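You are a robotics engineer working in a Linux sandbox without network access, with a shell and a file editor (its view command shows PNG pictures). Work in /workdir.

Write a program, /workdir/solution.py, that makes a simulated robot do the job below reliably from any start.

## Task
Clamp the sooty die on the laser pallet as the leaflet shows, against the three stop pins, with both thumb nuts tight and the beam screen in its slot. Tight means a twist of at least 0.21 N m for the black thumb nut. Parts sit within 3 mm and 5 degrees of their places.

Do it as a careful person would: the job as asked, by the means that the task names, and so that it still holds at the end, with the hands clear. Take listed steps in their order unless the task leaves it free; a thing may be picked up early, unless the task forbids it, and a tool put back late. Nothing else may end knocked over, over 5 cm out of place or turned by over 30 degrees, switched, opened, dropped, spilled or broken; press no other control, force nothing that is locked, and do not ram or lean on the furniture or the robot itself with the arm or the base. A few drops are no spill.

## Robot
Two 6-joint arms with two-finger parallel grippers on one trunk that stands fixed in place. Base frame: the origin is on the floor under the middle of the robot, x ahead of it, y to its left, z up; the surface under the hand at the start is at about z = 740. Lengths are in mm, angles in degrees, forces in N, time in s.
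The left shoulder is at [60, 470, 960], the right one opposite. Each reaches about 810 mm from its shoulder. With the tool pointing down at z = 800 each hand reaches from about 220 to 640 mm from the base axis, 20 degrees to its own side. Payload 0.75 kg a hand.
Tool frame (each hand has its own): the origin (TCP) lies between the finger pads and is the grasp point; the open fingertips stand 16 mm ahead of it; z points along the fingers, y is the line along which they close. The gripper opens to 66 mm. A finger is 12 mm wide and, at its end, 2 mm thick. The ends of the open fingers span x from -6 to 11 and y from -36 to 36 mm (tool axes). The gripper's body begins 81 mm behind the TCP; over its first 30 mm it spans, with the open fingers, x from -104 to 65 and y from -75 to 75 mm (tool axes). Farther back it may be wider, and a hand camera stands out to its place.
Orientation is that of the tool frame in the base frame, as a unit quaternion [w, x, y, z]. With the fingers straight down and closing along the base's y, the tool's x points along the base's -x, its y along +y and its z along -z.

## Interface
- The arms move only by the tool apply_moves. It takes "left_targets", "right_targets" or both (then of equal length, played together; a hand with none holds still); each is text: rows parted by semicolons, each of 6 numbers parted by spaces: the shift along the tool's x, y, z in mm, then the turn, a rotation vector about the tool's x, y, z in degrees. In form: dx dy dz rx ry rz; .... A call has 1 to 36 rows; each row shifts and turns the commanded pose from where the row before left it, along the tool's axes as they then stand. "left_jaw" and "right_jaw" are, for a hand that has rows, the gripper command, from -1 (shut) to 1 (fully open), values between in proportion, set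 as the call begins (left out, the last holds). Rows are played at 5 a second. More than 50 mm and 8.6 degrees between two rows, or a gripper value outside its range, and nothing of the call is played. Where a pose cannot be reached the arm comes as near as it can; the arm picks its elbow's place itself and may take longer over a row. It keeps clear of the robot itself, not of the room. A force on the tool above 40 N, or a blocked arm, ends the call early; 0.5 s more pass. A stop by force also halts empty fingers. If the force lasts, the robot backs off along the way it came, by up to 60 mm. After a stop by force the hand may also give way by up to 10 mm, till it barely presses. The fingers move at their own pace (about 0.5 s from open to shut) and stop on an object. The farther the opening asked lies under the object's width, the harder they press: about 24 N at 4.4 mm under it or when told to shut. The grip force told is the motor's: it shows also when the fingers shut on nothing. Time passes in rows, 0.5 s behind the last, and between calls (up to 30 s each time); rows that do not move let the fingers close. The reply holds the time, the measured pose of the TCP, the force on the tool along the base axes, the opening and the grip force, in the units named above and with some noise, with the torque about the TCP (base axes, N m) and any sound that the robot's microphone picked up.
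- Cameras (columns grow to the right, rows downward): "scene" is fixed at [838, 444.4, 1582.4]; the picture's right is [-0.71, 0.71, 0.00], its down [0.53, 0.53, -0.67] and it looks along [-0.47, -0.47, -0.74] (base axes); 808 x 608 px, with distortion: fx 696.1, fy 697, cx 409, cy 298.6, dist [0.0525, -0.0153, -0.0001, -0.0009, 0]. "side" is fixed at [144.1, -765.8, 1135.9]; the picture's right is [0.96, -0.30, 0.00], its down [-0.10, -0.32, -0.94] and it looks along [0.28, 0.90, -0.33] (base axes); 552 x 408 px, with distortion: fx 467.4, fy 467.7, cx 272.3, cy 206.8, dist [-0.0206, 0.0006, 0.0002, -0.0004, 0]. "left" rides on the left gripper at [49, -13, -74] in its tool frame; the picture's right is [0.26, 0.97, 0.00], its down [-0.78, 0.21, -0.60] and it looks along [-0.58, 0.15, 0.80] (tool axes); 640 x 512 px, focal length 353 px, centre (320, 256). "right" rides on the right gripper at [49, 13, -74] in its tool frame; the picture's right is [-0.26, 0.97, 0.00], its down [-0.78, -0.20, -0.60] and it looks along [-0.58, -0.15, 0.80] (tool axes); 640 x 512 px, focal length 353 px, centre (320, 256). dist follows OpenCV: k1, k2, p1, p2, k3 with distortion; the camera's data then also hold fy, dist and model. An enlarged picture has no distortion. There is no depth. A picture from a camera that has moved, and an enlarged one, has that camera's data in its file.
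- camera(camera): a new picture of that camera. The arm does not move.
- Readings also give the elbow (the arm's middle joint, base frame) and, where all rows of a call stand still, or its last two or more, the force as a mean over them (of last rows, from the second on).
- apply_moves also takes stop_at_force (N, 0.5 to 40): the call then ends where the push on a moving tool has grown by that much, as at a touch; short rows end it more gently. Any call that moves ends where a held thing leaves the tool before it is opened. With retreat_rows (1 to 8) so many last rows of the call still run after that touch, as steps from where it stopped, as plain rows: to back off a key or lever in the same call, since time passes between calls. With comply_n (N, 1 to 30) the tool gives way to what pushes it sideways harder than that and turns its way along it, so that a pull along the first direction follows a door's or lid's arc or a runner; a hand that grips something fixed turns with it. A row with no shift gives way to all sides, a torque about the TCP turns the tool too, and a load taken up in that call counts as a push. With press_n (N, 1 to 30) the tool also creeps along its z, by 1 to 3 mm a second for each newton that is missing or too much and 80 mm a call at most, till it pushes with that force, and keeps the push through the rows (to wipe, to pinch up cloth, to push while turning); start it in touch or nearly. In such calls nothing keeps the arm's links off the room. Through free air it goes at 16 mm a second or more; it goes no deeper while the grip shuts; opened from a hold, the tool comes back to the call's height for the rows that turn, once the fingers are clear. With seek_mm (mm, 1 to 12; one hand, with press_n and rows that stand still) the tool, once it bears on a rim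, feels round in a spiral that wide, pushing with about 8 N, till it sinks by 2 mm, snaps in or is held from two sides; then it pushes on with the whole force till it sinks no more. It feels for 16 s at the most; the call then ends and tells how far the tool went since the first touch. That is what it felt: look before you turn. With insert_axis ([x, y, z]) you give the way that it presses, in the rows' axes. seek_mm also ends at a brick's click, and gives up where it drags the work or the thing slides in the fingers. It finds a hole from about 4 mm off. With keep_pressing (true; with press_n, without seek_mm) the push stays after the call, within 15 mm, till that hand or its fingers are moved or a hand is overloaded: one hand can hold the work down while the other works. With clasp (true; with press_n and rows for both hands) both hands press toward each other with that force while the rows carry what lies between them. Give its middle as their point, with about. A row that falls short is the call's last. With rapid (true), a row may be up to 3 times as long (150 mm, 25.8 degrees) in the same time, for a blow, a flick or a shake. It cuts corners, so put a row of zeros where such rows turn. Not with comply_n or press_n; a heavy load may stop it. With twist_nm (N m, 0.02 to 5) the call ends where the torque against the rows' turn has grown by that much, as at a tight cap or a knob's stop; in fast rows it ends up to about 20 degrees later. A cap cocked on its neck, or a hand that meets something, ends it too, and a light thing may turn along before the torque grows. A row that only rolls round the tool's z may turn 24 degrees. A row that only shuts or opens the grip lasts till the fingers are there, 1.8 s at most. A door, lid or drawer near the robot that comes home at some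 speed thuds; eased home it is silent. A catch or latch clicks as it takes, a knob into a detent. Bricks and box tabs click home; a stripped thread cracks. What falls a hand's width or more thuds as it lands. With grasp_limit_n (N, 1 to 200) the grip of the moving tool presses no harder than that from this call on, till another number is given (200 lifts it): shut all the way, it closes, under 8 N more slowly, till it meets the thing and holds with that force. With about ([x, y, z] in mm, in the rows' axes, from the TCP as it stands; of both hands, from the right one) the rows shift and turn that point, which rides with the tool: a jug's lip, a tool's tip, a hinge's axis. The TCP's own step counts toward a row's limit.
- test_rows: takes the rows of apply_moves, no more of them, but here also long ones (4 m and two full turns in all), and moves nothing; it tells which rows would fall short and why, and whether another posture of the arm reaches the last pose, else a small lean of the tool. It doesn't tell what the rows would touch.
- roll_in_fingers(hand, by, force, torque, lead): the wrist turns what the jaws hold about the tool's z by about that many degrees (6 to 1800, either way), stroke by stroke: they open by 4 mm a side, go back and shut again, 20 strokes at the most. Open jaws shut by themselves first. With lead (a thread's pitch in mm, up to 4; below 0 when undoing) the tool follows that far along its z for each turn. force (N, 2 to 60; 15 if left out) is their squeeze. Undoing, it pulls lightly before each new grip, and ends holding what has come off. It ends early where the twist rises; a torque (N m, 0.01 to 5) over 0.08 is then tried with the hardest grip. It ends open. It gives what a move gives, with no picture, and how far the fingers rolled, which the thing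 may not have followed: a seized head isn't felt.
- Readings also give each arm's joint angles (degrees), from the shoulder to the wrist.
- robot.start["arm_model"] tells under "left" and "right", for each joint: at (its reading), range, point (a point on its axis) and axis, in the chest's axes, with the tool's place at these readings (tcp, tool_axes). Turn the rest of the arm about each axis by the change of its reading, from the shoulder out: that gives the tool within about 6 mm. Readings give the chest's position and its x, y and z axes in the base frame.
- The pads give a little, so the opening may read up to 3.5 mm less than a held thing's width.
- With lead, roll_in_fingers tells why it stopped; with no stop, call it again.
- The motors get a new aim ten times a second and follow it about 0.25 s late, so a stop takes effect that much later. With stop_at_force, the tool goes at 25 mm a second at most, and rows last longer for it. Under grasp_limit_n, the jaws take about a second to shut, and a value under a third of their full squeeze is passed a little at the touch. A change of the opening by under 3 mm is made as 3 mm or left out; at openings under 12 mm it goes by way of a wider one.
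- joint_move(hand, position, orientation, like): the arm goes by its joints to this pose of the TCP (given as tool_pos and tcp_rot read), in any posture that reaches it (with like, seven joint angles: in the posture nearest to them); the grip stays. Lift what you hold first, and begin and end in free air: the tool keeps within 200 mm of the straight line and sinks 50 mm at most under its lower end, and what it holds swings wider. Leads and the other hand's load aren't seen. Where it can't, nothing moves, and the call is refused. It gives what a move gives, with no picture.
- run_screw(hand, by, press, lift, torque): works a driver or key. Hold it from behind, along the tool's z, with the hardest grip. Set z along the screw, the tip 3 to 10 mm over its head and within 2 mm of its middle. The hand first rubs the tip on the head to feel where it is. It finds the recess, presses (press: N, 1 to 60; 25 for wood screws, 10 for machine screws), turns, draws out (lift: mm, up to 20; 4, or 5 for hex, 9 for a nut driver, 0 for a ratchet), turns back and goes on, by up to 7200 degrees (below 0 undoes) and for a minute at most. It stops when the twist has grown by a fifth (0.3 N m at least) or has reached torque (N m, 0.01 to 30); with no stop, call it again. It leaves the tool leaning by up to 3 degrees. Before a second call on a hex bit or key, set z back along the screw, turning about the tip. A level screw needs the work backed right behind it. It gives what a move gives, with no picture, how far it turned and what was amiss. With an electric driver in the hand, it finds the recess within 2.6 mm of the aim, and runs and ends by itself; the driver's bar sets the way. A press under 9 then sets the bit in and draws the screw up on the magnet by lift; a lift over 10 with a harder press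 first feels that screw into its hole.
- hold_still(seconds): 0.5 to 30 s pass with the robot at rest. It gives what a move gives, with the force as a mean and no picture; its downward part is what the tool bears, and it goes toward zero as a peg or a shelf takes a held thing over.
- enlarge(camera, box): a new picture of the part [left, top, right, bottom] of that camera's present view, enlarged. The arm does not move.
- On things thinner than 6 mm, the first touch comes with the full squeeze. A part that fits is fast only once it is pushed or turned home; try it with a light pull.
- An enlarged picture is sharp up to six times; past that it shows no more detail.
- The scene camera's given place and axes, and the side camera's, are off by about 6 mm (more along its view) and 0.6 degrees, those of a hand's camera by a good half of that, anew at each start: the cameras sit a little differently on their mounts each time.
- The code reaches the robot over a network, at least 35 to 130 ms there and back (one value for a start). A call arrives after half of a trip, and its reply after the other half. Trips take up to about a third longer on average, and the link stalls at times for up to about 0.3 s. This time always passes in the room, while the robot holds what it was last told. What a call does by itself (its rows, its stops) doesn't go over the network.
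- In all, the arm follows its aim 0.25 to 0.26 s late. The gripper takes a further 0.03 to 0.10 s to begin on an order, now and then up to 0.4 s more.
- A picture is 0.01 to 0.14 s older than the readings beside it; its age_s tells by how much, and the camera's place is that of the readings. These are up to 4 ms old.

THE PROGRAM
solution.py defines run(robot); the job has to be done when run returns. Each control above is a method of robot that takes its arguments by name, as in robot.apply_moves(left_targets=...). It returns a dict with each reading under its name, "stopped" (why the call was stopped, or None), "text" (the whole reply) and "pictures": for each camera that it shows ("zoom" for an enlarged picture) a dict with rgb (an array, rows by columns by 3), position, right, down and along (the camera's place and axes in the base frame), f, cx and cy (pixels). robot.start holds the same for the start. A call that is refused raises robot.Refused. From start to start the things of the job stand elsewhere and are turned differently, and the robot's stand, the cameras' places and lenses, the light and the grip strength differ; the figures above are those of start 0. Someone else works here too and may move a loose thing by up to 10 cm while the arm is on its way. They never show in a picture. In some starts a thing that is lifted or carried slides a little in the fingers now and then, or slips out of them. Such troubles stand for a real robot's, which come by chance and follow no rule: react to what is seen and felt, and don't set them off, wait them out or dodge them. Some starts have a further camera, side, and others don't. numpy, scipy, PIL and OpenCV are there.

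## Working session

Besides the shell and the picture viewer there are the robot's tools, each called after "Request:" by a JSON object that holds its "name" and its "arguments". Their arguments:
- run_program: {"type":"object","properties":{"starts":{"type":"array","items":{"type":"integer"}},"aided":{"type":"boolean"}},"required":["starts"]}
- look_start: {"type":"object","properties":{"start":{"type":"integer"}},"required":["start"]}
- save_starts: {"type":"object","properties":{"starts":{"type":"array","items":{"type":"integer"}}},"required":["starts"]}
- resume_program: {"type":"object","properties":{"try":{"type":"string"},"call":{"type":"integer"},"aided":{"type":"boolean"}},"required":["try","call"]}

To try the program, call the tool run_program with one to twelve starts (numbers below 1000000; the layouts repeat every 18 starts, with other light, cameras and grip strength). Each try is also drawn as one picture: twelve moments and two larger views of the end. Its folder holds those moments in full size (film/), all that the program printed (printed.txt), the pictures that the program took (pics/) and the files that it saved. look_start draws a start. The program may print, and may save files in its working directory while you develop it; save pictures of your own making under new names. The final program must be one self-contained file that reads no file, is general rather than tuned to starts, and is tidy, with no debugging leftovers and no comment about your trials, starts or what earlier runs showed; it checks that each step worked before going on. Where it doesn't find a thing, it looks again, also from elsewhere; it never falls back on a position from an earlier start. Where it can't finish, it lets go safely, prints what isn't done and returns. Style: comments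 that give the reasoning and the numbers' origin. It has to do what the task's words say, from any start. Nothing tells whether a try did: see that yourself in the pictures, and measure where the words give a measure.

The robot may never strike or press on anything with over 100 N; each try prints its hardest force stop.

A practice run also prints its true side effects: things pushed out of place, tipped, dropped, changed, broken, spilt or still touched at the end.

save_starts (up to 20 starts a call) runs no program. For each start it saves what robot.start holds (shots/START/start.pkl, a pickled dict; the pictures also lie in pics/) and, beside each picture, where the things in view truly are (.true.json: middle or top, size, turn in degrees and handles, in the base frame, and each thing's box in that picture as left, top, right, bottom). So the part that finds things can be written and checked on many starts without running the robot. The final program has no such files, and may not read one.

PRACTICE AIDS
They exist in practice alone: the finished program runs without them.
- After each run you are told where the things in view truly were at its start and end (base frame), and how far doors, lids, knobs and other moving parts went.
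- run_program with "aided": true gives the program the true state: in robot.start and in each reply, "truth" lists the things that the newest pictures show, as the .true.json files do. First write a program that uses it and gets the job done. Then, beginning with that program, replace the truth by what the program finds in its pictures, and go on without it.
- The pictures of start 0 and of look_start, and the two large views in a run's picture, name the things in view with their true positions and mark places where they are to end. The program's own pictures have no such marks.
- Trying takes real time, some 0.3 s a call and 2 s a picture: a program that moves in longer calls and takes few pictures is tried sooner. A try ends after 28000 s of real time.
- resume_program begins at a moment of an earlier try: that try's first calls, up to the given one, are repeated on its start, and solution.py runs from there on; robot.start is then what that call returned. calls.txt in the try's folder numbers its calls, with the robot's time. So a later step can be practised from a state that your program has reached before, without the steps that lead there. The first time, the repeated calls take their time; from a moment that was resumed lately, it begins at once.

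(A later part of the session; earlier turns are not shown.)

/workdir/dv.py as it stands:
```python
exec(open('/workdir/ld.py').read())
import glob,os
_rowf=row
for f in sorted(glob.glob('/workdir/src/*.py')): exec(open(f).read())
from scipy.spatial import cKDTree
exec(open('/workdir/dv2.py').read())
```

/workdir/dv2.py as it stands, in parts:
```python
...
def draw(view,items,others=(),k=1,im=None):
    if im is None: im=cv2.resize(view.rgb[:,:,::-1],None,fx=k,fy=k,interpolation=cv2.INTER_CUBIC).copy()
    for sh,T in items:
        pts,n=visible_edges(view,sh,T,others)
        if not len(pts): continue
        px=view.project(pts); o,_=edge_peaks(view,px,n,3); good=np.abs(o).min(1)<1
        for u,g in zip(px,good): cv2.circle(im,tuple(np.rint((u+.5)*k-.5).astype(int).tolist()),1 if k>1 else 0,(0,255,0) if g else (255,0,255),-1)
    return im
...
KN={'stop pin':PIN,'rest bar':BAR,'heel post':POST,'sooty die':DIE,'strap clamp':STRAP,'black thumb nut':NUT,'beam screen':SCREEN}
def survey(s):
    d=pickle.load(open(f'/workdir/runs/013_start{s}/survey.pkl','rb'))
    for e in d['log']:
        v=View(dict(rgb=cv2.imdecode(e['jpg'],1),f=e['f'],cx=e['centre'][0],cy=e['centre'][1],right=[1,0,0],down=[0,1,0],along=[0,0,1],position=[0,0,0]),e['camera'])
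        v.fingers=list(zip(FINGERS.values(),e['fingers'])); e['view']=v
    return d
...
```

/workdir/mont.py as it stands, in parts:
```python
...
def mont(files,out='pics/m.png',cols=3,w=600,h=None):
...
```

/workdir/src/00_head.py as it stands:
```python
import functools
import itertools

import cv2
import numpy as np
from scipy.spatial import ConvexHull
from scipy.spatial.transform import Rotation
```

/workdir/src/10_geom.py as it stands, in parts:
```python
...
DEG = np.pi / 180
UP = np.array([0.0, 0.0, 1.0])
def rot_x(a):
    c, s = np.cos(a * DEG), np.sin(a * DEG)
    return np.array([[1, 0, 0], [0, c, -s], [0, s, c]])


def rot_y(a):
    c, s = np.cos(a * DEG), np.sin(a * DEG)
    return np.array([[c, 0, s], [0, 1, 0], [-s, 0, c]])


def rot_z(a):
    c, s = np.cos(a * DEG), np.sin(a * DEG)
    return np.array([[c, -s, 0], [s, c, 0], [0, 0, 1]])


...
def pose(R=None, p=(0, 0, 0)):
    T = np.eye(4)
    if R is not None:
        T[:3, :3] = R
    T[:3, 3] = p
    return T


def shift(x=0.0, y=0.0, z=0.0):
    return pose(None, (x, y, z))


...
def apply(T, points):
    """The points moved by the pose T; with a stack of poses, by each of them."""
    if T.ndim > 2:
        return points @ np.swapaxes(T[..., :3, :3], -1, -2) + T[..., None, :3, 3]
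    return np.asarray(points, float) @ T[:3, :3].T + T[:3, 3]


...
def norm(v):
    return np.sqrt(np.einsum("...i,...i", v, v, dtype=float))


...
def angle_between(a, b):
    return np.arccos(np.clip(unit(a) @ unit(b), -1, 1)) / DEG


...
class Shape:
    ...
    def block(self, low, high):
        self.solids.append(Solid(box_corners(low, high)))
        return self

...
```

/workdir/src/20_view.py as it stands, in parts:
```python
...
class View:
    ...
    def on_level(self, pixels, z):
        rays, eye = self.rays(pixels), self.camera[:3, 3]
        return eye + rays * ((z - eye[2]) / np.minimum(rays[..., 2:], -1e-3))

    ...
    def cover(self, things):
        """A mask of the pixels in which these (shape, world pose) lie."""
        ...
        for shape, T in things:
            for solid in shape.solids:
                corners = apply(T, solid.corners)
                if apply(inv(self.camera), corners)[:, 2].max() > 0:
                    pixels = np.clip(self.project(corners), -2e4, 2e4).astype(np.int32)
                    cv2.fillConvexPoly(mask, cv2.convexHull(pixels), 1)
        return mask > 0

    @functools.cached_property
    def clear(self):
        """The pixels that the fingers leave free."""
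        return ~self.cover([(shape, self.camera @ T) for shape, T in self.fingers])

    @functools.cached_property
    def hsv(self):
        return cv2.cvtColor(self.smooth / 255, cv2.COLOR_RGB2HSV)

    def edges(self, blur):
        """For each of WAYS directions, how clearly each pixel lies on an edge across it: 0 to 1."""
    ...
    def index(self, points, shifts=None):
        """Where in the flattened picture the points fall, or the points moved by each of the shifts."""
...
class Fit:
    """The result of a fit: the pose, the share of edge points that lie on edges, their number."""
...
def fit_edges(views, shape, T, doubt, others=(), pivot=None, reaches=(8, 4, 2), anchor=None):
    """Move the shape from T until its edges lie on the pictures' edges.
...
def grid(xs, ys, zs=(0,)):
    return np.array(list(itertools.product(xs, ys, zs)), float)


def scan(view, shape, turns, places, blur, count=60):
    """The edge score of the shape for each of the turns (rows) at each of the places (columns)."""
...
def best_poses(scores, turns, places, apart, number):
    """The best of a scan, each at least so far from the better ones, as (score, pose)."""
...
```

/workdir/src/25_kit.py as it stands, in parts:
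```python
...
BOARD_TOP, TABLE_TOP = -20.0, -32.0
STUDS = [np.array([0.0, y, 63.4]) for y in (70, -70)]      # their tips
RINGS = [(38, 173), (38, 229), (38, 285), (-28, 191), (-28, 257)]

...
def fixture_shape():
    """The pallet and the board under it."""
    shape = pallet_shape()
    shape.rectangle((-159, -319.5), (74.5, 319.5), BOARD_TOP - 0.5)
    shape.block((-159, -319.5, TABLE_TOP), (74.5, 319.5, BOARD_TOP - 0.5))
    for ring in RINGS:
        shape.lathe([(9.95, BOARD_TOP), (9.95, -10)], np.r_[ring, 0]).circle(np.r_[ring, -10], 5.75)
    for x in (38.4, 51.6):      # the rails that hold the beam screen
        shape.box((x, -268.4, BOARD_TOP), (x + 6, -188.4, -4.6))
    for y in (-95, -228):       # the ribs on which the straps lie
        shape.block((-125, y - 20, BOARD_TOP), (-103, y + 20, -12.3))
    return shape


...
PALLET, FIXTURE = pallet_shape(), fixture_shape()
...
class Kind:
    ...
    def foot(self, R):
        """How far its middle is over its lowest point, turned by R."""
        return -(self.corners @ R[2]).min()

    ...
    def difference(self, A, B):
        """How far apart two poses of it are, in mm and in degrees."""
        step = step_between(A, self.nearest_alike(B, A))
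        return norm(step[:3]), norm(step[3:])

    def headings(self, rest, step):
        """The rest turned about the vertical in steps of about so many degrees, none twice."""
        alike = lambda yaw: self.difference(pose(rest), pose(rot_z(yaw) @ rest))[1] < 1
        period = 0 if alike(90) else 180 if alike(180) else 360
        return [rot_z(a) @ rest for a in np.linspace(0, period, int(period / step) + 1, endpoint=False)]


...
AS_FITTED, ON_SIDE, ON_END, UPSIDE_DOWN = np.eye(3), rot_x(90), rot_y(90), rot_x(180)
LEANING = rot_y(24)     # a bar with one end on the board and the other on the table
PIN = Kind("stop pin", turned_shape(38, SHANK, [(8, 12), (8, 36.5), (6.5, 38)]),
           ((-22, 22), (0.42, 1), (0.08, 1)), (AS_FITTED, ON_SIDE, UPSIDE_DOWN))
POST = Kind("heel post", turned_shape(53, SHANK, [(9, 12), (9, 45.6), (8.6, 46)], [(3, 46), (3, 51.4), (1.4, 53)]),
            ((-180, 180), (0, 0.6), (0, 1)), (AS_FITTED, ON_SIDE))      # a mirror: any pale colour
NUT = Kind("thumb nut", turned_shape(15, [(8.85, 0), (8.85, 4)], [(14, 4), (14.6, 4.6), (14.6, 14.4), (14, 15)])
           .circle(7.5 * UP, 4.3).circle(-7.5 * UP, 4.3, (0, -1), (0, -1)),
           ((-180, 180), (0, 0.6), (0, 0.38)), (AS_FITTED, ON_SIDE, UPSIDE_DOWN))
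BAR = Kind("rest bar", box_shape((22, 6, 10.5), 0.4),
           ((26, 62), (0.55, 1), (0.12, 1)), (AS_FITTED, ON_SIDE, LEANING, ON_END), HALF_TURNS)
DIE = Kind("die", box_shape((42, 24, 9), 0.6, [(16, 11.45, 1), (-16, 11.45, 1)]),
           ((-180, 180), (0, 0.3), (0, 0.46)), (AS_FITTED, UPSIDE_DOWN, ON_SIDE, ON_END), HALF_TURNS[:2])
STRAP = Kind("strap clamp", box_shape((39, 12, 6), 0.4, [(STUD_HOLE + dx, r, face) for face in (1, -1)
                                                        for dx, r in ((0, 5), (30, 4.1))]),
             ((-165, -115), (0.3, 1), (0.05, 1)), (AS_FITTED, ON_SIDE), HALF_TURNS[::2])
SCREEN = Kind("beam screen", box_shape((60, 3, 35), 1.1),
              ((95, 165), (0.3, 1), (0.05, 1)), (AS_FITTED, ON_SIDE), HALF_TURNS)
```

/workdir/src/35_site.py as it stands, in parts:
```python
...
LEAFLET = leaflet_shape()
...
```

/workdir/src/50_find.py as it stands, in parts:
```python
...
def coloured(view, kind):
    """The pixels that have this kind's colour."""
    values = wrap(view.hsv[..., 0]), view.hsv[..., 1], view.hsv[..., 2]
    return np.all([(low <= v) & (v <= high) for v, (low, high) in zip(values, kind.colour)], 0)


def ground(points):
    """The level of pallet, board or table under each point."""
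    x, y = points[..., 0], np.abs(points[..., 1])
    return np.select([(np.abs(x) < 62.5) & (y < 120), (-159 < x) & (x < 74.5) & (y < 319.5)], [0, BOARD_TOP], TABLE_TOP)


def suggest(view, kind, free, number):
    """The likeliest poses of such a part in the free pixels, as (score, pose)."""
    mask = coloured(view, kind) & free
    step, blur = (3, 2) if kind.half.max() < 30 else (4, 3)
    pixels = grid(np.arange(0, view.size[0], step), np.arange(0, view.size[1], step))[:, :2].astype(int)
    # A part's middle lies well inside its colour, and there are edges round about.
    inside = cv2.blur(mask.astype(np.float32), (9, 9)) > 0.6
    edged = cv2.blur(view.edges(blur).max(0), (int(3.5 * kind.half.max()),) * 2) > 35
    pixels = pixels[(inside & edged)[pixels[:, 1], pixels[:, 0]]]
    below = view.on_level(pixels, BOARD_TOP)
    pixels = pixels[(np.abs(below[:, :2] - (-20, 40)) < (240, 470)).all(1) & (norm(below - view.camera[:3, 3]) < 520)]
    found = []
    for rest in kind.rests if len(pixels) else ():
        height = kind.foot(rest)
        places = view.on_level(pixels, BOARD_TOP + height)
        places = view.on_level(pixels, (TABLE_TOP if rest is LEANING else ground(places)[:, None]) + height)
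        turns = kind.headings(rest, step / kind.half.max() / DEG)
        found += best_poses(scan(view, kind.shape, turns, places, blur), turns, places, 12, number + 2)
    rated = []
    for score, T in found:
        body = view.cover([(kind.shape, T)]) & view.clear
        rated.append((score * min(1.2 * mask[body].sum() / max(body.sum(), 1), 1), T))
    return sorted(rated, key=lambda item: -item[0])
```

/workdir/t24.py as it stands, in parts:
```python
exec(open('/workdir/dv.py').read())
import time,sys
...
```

```bash
cd /workdir; python - <<'E'
s=open('src/20_view.py').read()
s=s.replace('''    @functools.cached_property
    def hsv(self):''','''    def without(self, things):
        """The same picture, with the pixels of these things left out of searches."""
        view = copy.copy(self)
        view.clear, view._edges = self.clear & ~self.cover(things), {}
        return view

    @functools.cached_property
    def hsv(self):''')
open('src/20_view.py','w').write(s)
s=open('src/00_head.py').read()
s=s.replace("import functools","import copy\nimport functools")
open('src/00_head.py','w').write(s)
s=open('src/50_find.py').read()
a=s.index('def ground')
s=s[:a]+'''def ground(points):
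    """The level of pallet, ribs, board or table under each point."""
    x, y = points[..., 0], points[..., 1]
    on_pallet = (np.abs(x) < 62.5) & (np.abs(y) < 120)
    on_ribs = (np.abs(x - RIBS[0, 0]) < 11) & (np.abs(y[..., None] - RIBS[:, 1]).min(-1) < 20)
    on_board = (-159 < x) & (x < 74.5) & (np.abs(y) < 319.5)
    return np.select([on_pallet, on_ribs, on_board], [0, RIBS[0, 2], BOARD_TOP], TABLE_TOP)


def suggest(view, kind, around, radius):
    """The likeliest places of such a part within radius of a point: (score, poses), the best first."""
    mask = coloured(view, kind) & view.clear
    step, blur = (3, 2) if kind.half.max() < 30 else (4, 3)
    pixels = grid(np.arange(0, view.size[0], step), np.arange(0, view.size[1], step))[:, :2].astype(int)
    # A part's middle lies well inside its colour, and there are edges round about.
    inside = cv2.blur(mask.astype(np.float32), (9, 9)) > 0.6
    edged = cv2.blur(view.edges(blur).max(0), (int(3.5 * kind.half.max()),) * 2) > 30
    pixels = pixels[(inside & edged)[pixels[:, 1], pixels[:, 0]]]
    pixels = pixels[norm((view.on_level(pixels, 0) - around)[:, :2]) < radius]
    rated = []
    for rest in kind.rests if len(pixels) else ():
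        height = kind.foot(rest)
        places = view.on_level(pixels, BOARD_TOP + height)
        places = view.on_level(pixels, (TABLE_TOP if rest is LEANING else ground(places)[:, None]) + height)
        turns = kind.headings(rest, step / kind.half.max() / DEG)
        for score, T in best_poses(scan(view, kind.shape, turns, places, blur), turns, places, 8, 6):
            body = view.cover([(kind.shape, T)]) & view.clear
            rated.append((score * min(1.3 * mask[body].sum() / max(body.sum(), 1), 1), T))
    groups = []
    for score, T in sorted(rated, key=lambda item: -item[0]):
        group = next((g for g in groups if norm(g[1][0][:3, 3] - T[:3, 3]) < kind.half.max()), None)
        if group is None:
            groups.append((score, [T]))
        elif score > 0.65 * group[0]:
            group[1].append(T)
    return groups


def variants(view, kind, T):
    """Poses that a wide picture can't tell from T: turned over, or on the next level along the sight."""
    eye, found = view.camera[:3, 3], []
    for turn in (AS_FITTED, rot_z(180), rot_x(180), rot_y(180)):
        R = T[:3, :3] @ turn
        for level in (0, RIBS[0, 2], BOARD_TOP, TABLE_TOP):
            p = eye + (T[:3, 3] - eye) * (level + kind.foot(R) - eye[2]) / (T[2, 3] - eye[2])
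            feet = apply(pose(R, p), kind.corners)
            new = all(max(kind.difference(pose(R, p), other)) > 1 for other in found)
            if new and level in ground(np.vstack([p, feet[feet[:, 2] < level + 3]])):
                found.append(pose(R, p))
    return found


def is_level(R):
    return np.abs(R[2]).max() > np.cos(4 * DEG)


def confirm(view, zoom, kind, poses, others):
    """The pose, of these and their variants, that fits the enlarged picture best."""
    fits = []
    for T in (variant for T in poses[:4] for variant in variants(view, kind, T)):
        doubt, upright = ((4, 4, 0.6, 1, 1, 8) if is_level(T[:3, :3]) else (4, 4, 4, 6, 6, 8)), pose(None, T[:3, 3])
        near = fit_edges([view], kind.shape, T, doubt, others, upright, (4, 2)).pose
        fits.append(fit_edges([zoom], kind.shape, near, doubt, others, upright, (10, 5, 2), T))
    return max(fits, key=lambda fit: fit.merit, default=Fit(poses[0]))
'''
open('src/50_find.py','w').write(s)
s=open('src/25_kit.py').read()
s=s.replace('''    for y in (-95, -228):       # the ribs on which the straps lie
        shape.block((-125, y - 20, BOARD_TOP), (-103, y + 20, -12.3))
''','''    for x, y, z in RIBS:
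        shape.block((x - 11, y - 20, BOARD_TOP), (x + 11, y + 20, z - 0.3))
''')
s=s.replace("RINGS = [","RIBS = np.array([(-114.0, -95, -12), (-114, -228, -12)])     # the straps are kept on these\nRINGS = [")
open('src/25_kit.py','w').write(s)
E
cat > t25.py <<'E'
exec(open('/workdir/dv.py').read())
import time,sys
def tpose(t,P): return np.array(t['centre'])-P
ZONE={(-130,60):[NUT],(-60,200):[PIN,BAR,NUT,POST],(-50,330):[PIN,BAR,POST],(60,330):[PIN,BAR,POST],(70,200):[PIN,BAR,POST],(-100,-130):[STRAP,SCREEN,DIE],(-10,-250):[STRAP,SCREEN,DIE]}
ims=[]
for s in map(int,sys.argv[1:]):
    d=survey(s); P=d['P']; lf=[t for t in d['truth'] if 'leaflet' in t['name']][0]; LF=pose(rot_z(lf['yaw']+90),np.r_[tpose(lf,P)[:2],TABLE_TOP])@shift(-96.5)
    known=[]; L=d['log']; t0=time.time(); out=[]
    for i,e in enumerate(L):
        if e['tag']!='wide': continue
        zs=list(itertools.takewhile(lambda x:x['tag']=='zoom',L[i+1:]))
        for k in ZONE[e['at']]:
            n=[n for n in KN if KN[n] is k][0]; tr=[x for x in d['truth'] if x['name']==n]
            if sum(sh is k.shape for sh,T in known)==len(tr): continue
            v=e['view'].without(known+[(LEAFLET,LF),(PALLET,np.eye(4))])
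            for sc,Ts in suggest(v,k,np.r_[e['at'],0],170)[:4]:
                if sc<.3 or sum(sh is k.shape for sh,T in known)==len(tr): break
                if any(norm(T[:3,3]-Ts[0][:3,3])<15 for sh,T in known): continue
                z=[z for z in zs if norm(z['c']-Ts[0][:3,3])<22]
                if not z:
                    true=min(norm(tpose(x,P)-Ts[0][:3,3]) for x in tr)<18
                    out.append('(%s %.2f%s)'%(k.name[-4:],sc,'t' if true else 'F')); continue
                f=confirm(v,z[0]['view'],k,Ts,known+[(FIXTURE,np.eye(4))]); x=min(tr,key=lambda x:norm(tpose(x,P)-f.pose[:3,3])); err=norm(tpose(x,P)-f.pose[:3,3]); tilt=angle_between(f.pose[:3,2],UP)
                bad=err>2.5 or (abs(tilt-x['tilt'])>4 and not (k in(BAR,STRAP,SCREEN) and abs(180-tilt-x['tilt'])<4))
                out.append('%s %.2f>%.2f/%d%s'%(k.name[-4:],sc,f.share,f.count,' !!%.0fmm %.0f/%d'%(err,tilt,x['tilt']) if bad else ''))
                if bad or f.share<.6: ims.append(draw(z[0]['view'],[(k.shape,f.pose)],known+[(FIXTURE,np.eye(4))])); cv2.putText(ims[-1],'%d %s'%(s,out[-1]),(5,25),0,.8,(0,255,255),2)
                if f.share>.6: known.append((k.shape,f.pose))
    print(s,'%.0fs'%(time.time()-t0),len(known),'; '.join(out),flush=True)
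if ims: mont(ims[:20],cols=5,w=380)
E
(python t25.py 2 4 7 8 16 17 > /tmp/a.txt &  python t25.py 11 12 13 15 18 23 >/tmp/b.txt; wait; cat /tmp/a.txt /tmp/b.txt)
```

```text
2 24s 11  nut 0.73>0.75/437; ( nut 0.43F); ( nut 0.34t); ( pin 0.66t); ( pin 0.46F); ( pin 0.31t);  bar 0.80>0.80/153; ( nut 0.46t); (post 0.69t); (post 0.40F); (post 0.39F); (post 0.38F);  pin 0.62>0.94/341; ( pin 0.56F); ( pin 0.47F); ( pin 0.39F); post 0.61>0.93/456; (post 0.60t); (post 0.42F); (post 0.40F);  pin 0.60>0.93/295; ( pin 0.47F); post 0.59>0.94/457;  pin 0.68>0.91/343; lamp 0.75>0.92/389; lamp 0.42>0.72/203 !!4mm 1/0; (die 0.82t); (die 0.30F); (reen 0.48F); reen 0.44>0.97/333; die 0.55>0.98/366 !!1mm 179/0
4 31s 12  nut 0.79>0.74/426;  nut 0.76>0.75/435; ( pin 0.66t); ( pin 0.65t); ( pin 0.52F); ( pin 0.46F);  bar 0.73>0.73/157;  bar 0.69>0.81/187; (post 0.39F); (post 0.37F); (post 0.37F); (post 0.37F);  pin 0.63>0.96/359; ( pin 0.52t); ( pin 0.39F); ( pin 0.33F); post 0.62>0.91/399; (post 0.57t); (post 0.40F); (post 0.38F);  pin 0.57>0.89/363; ( pin 0.43t); ( pin 0.36F); post 0.58>0.92/448;  pin 0.67>0.92/345; lamp 0.71>0.91/379; (reen 0.33F); (die 0.84t); (die 0.38F); reen 0.86>0.92/344; die 0.75>0.97/340 !!1mm 180/0
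7 23s 11  nut 0.80>0.75/435;  nut 0.79>0.42/320 !!3mm 179/180; ( nut 0.45F); ( nut 0.45F); ( pin 0.70t); ( pin 0.61t); ( pin 0.50F); ( pin 0.46F); ( bar 0.72t);  bar 0.68>0.68/146 !!1mm 4/0; post 0.57>0.91/406; post 0.50>0.88/394; ( pin 0.65t);  pin 0.59>0.92/327; ( pin 0.49F);  bar 0.75>0.91/225;  pin 0.70>0.91/338; ( pin 0.57t);  pin 0.41>0.00/0 !!21mm 90/0; ( pin 0.39F);  pin 0.66>0.94/328; lamp 0.75>0.92/386; (reen 0.34F); (die 0.86t); (die 0.36F); reen 0.79>1.00/332; die 0.77>0.84/460
8 19s 12  nut 0.68>0.77/443;  nut 0.59>0.61/229;  pin 0.56>0.94/282; ( pin 0.52F);  bar 0.66>0.81/176; ( bar 0.40t); post 0.61>0.94/458; post 0.57>0.90/399; ( pin 0.61t); ( pin 0.60t); ( pin 0.48F); ( pin 0.38F);  bar 0.46>0.82/233;  pin 0.68>0.89/338;  pin 0.66>0.98/360; lamp 0.75>0.91/375; (reen 0.32F); (die 0.82t); reen 0.76>0.97/357; die 0.71>0.96/334 !!1mm 180/0
16 23s 12  nut 0.77>0.71/415;  nut 0.71>0.73/428;  pin 0.69>0.92/346; ( pin 0.55t); ( pin 0.50F);  pin 0.48>0.95/225; ( bar 0.58t); post 0.51>0.87/334; (post 0.43F); (post 0.40F); (post 0.40F);  bar 0.64>0.71/200; ( bar 0.62t); ( bar 0.40F); post 0.60>0.90/441;  bar 0.59>0.67/193;  pin 0.68>0.92/318; lamp 0.71>0.93/385; (die 0.84t); (die 0.36F); reen 0.76>0.91/337; die 0.70>0.86/470
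17 19s 13  nut 0.77>0.69/390;  nut 0.75>0.69/393; ( pin 0.62t); ( pin 0.46F); ( pin 0.45F);  bar 0.65>0.60/122; (post 0.67t); post 0.61>0.86/401; (post 0.41F); (post 0.39F); ( pin 0.62t); ( pin 0.48t); ( pin 0.47F); ( pin 0.34t);  bar 0.68>0.78/168; ( bar 0.39t); post 0.59>0.82/375;  pin 0.55>0.83/338;  pin 0.33>0.14/55 !!22mm 0/90;  bar 0.67>0.71/204;  pin 0.69>0.93/336;  pin 0.65>0.87/331; lamp 0.68>0.92/371; lamp 0.45>0.71/209 !!4mm 1/0; die 0.65>0.92/427; (reen 0.51F); reen 0.34>0.97/342
11 21s 9  nut 0.36>0.34/185 !!11mm 90/90; ( nut 0.35F);  pin 0.62>0.94/315; ( pin 0.44t); ( pin 0.40F);  bar 0.41>0.98/82; post 0.59>0.87/349; (post 0.56t); (post 0.41F); (post 0.39F); ( pin 0.58F); ( pin 0.56t); ( pin 0.44F); ( bar 0.33t); post 0.61>0.93/444;  pin 0.66>0.91/348; ( pin 0.40F);  pin 0.60>0.90/369; lamp 0.74>0.93/390; (die 0.31F); reen 0.86>1.00/329; die 0.59>0.92/438
12 25s 13  nut 0.75>0.73/425;  nut 0.62>0.71/328; ( pin 0.54t);  pin 0.50>0.93/343; ( pin 0.40t); ( pin 0.32F);  bar 0.47>0.96/171; ( bar 0.36t); post 0.63>0.90/445; (post 0.42F); (post 0.41F); (post 0.38F);  pin 0.55>0.96/293; ( pin 0.51t); ( pin 0.43F);  bar 0.45>0.60/110 !!15mm 92/22; (post 0.54t); (post 0.46F); post 0.43>0.16/63 !!55mm 90/0; (post 0.39F); post 0.62>0.85/389;  pin 0.55>0.86/351; lamp 0.75>0.93/391; lamp 0.44>0.71/207 !!4mm 1/0; (die 0.65t); (die 0.32F); reen 0.83>1.00/334; die 0.69>0.86/471
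13 34s 12  nut 0.81>0.71/410;  nut 0.76>0.76/442;  pin 0.60>0.91/331;  pin 0.57>0.95/345; ( pin 0.38F);  bar 0.73>0.58/122;  bar 0.57>0.87/188; (post 0.44t); (post 0.42F); (post 0.36F); (post 0.36F); ( pin 0.64t); ( pin 0.47F); ( pin 0.40F);  bar 0.76>0.88/176; (post 0.51t); (post 0.46F); (post 0.46F); (post 0.44F);  pin 0.65>0.95/355; post 0.64>0.90/439; (post 0.40F); (post 0.39F); (post 0.37F); post 0.45>0.82/344; lamp 0.75>0.93/367; (reen 0.33F); (die 0.82t); (die 0.31F); reen 0.86>0.94/345; die 0.72>0.87/471
15 25s 13  nut 0.79>0.75/437;  nut 0.74>0.74/435;  pin 0.52>0.95/282; ( pin 0.48F); ( bar 0.70t);  bar 0.52>0.87/189; (post 0.54t); (post 0.39F); (post 0.39F); (post 0.38F);  pin 0.64>0.96/346; ( pin 0.63t); ( pin 0.44F); ( pin 0.44F);  bar 0.70>0.91/261; (post 0.58t); (post 0.48t); (post 0.47F); (post 0.43F);  pin 0.62>0.92/353; post 0.65>0.95/462; (post 0.37F); (post 0.37F); post 0.35>0.97/271; lamp 0.68>0.91/355; lamp 0.39>0.71/198 !!4mm 1/0; die 0.81>0.87/463; reen 0.83>0.99/354
18 25s 11  nut 0.72>0.71/414; ( nut 0.41F); ( nut 0.40F); ( nut 0.33F);  pin 0.65>0.91/343;  pin 0.52>0.93/274; ( pin 0.51F); ( pin 0.41F); ( bar 0.40t);  nut 0.48>0.18/62 !!164mm 90/0; ( nut 0.42t); (post 0.62t); post 0.56>0.83/373; post 0.41>0.20/47 !!44mm 90/0; (post 0.40F); ( pin 0.60t); ( pin 0.45F);  bar 0.68>0.93/222; post 0.61>0.82/397;  pin 0.62>0.91/317;  bar 0.71>0.68/127; lamp 0.72>0.92/385; (reen 0.35F); die 0.82>0.84/449; reen 0.88>0.93/348
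23 19s 12  nut 0.74>0.72/421;  nut 0.71>0.76/436; ( pin 0.68t);  pin 0.60>0.94/349; ( pin 0.53t); ( pin 0.48F); ( bar 0.58t); ( bar 0.38t); (post 0.60t); (post 0.37F); (post 0.36F); (post 0.36F);  pin 0.70>0.93/351; ( pin 0.38F); ( bar 0.60t);  bar 0.52>0.80/231; post 0.63>0.91/442; post 0.52>0.87/342;  bar 0.48>0.79/125;  pin 0.69>0.92/317; lamp 0.75>0.93/384; (reen 0.32F); (die 0.81t); (die 0.35F); reen 0.81>0.91/338; die 0.68>0.85/463
```

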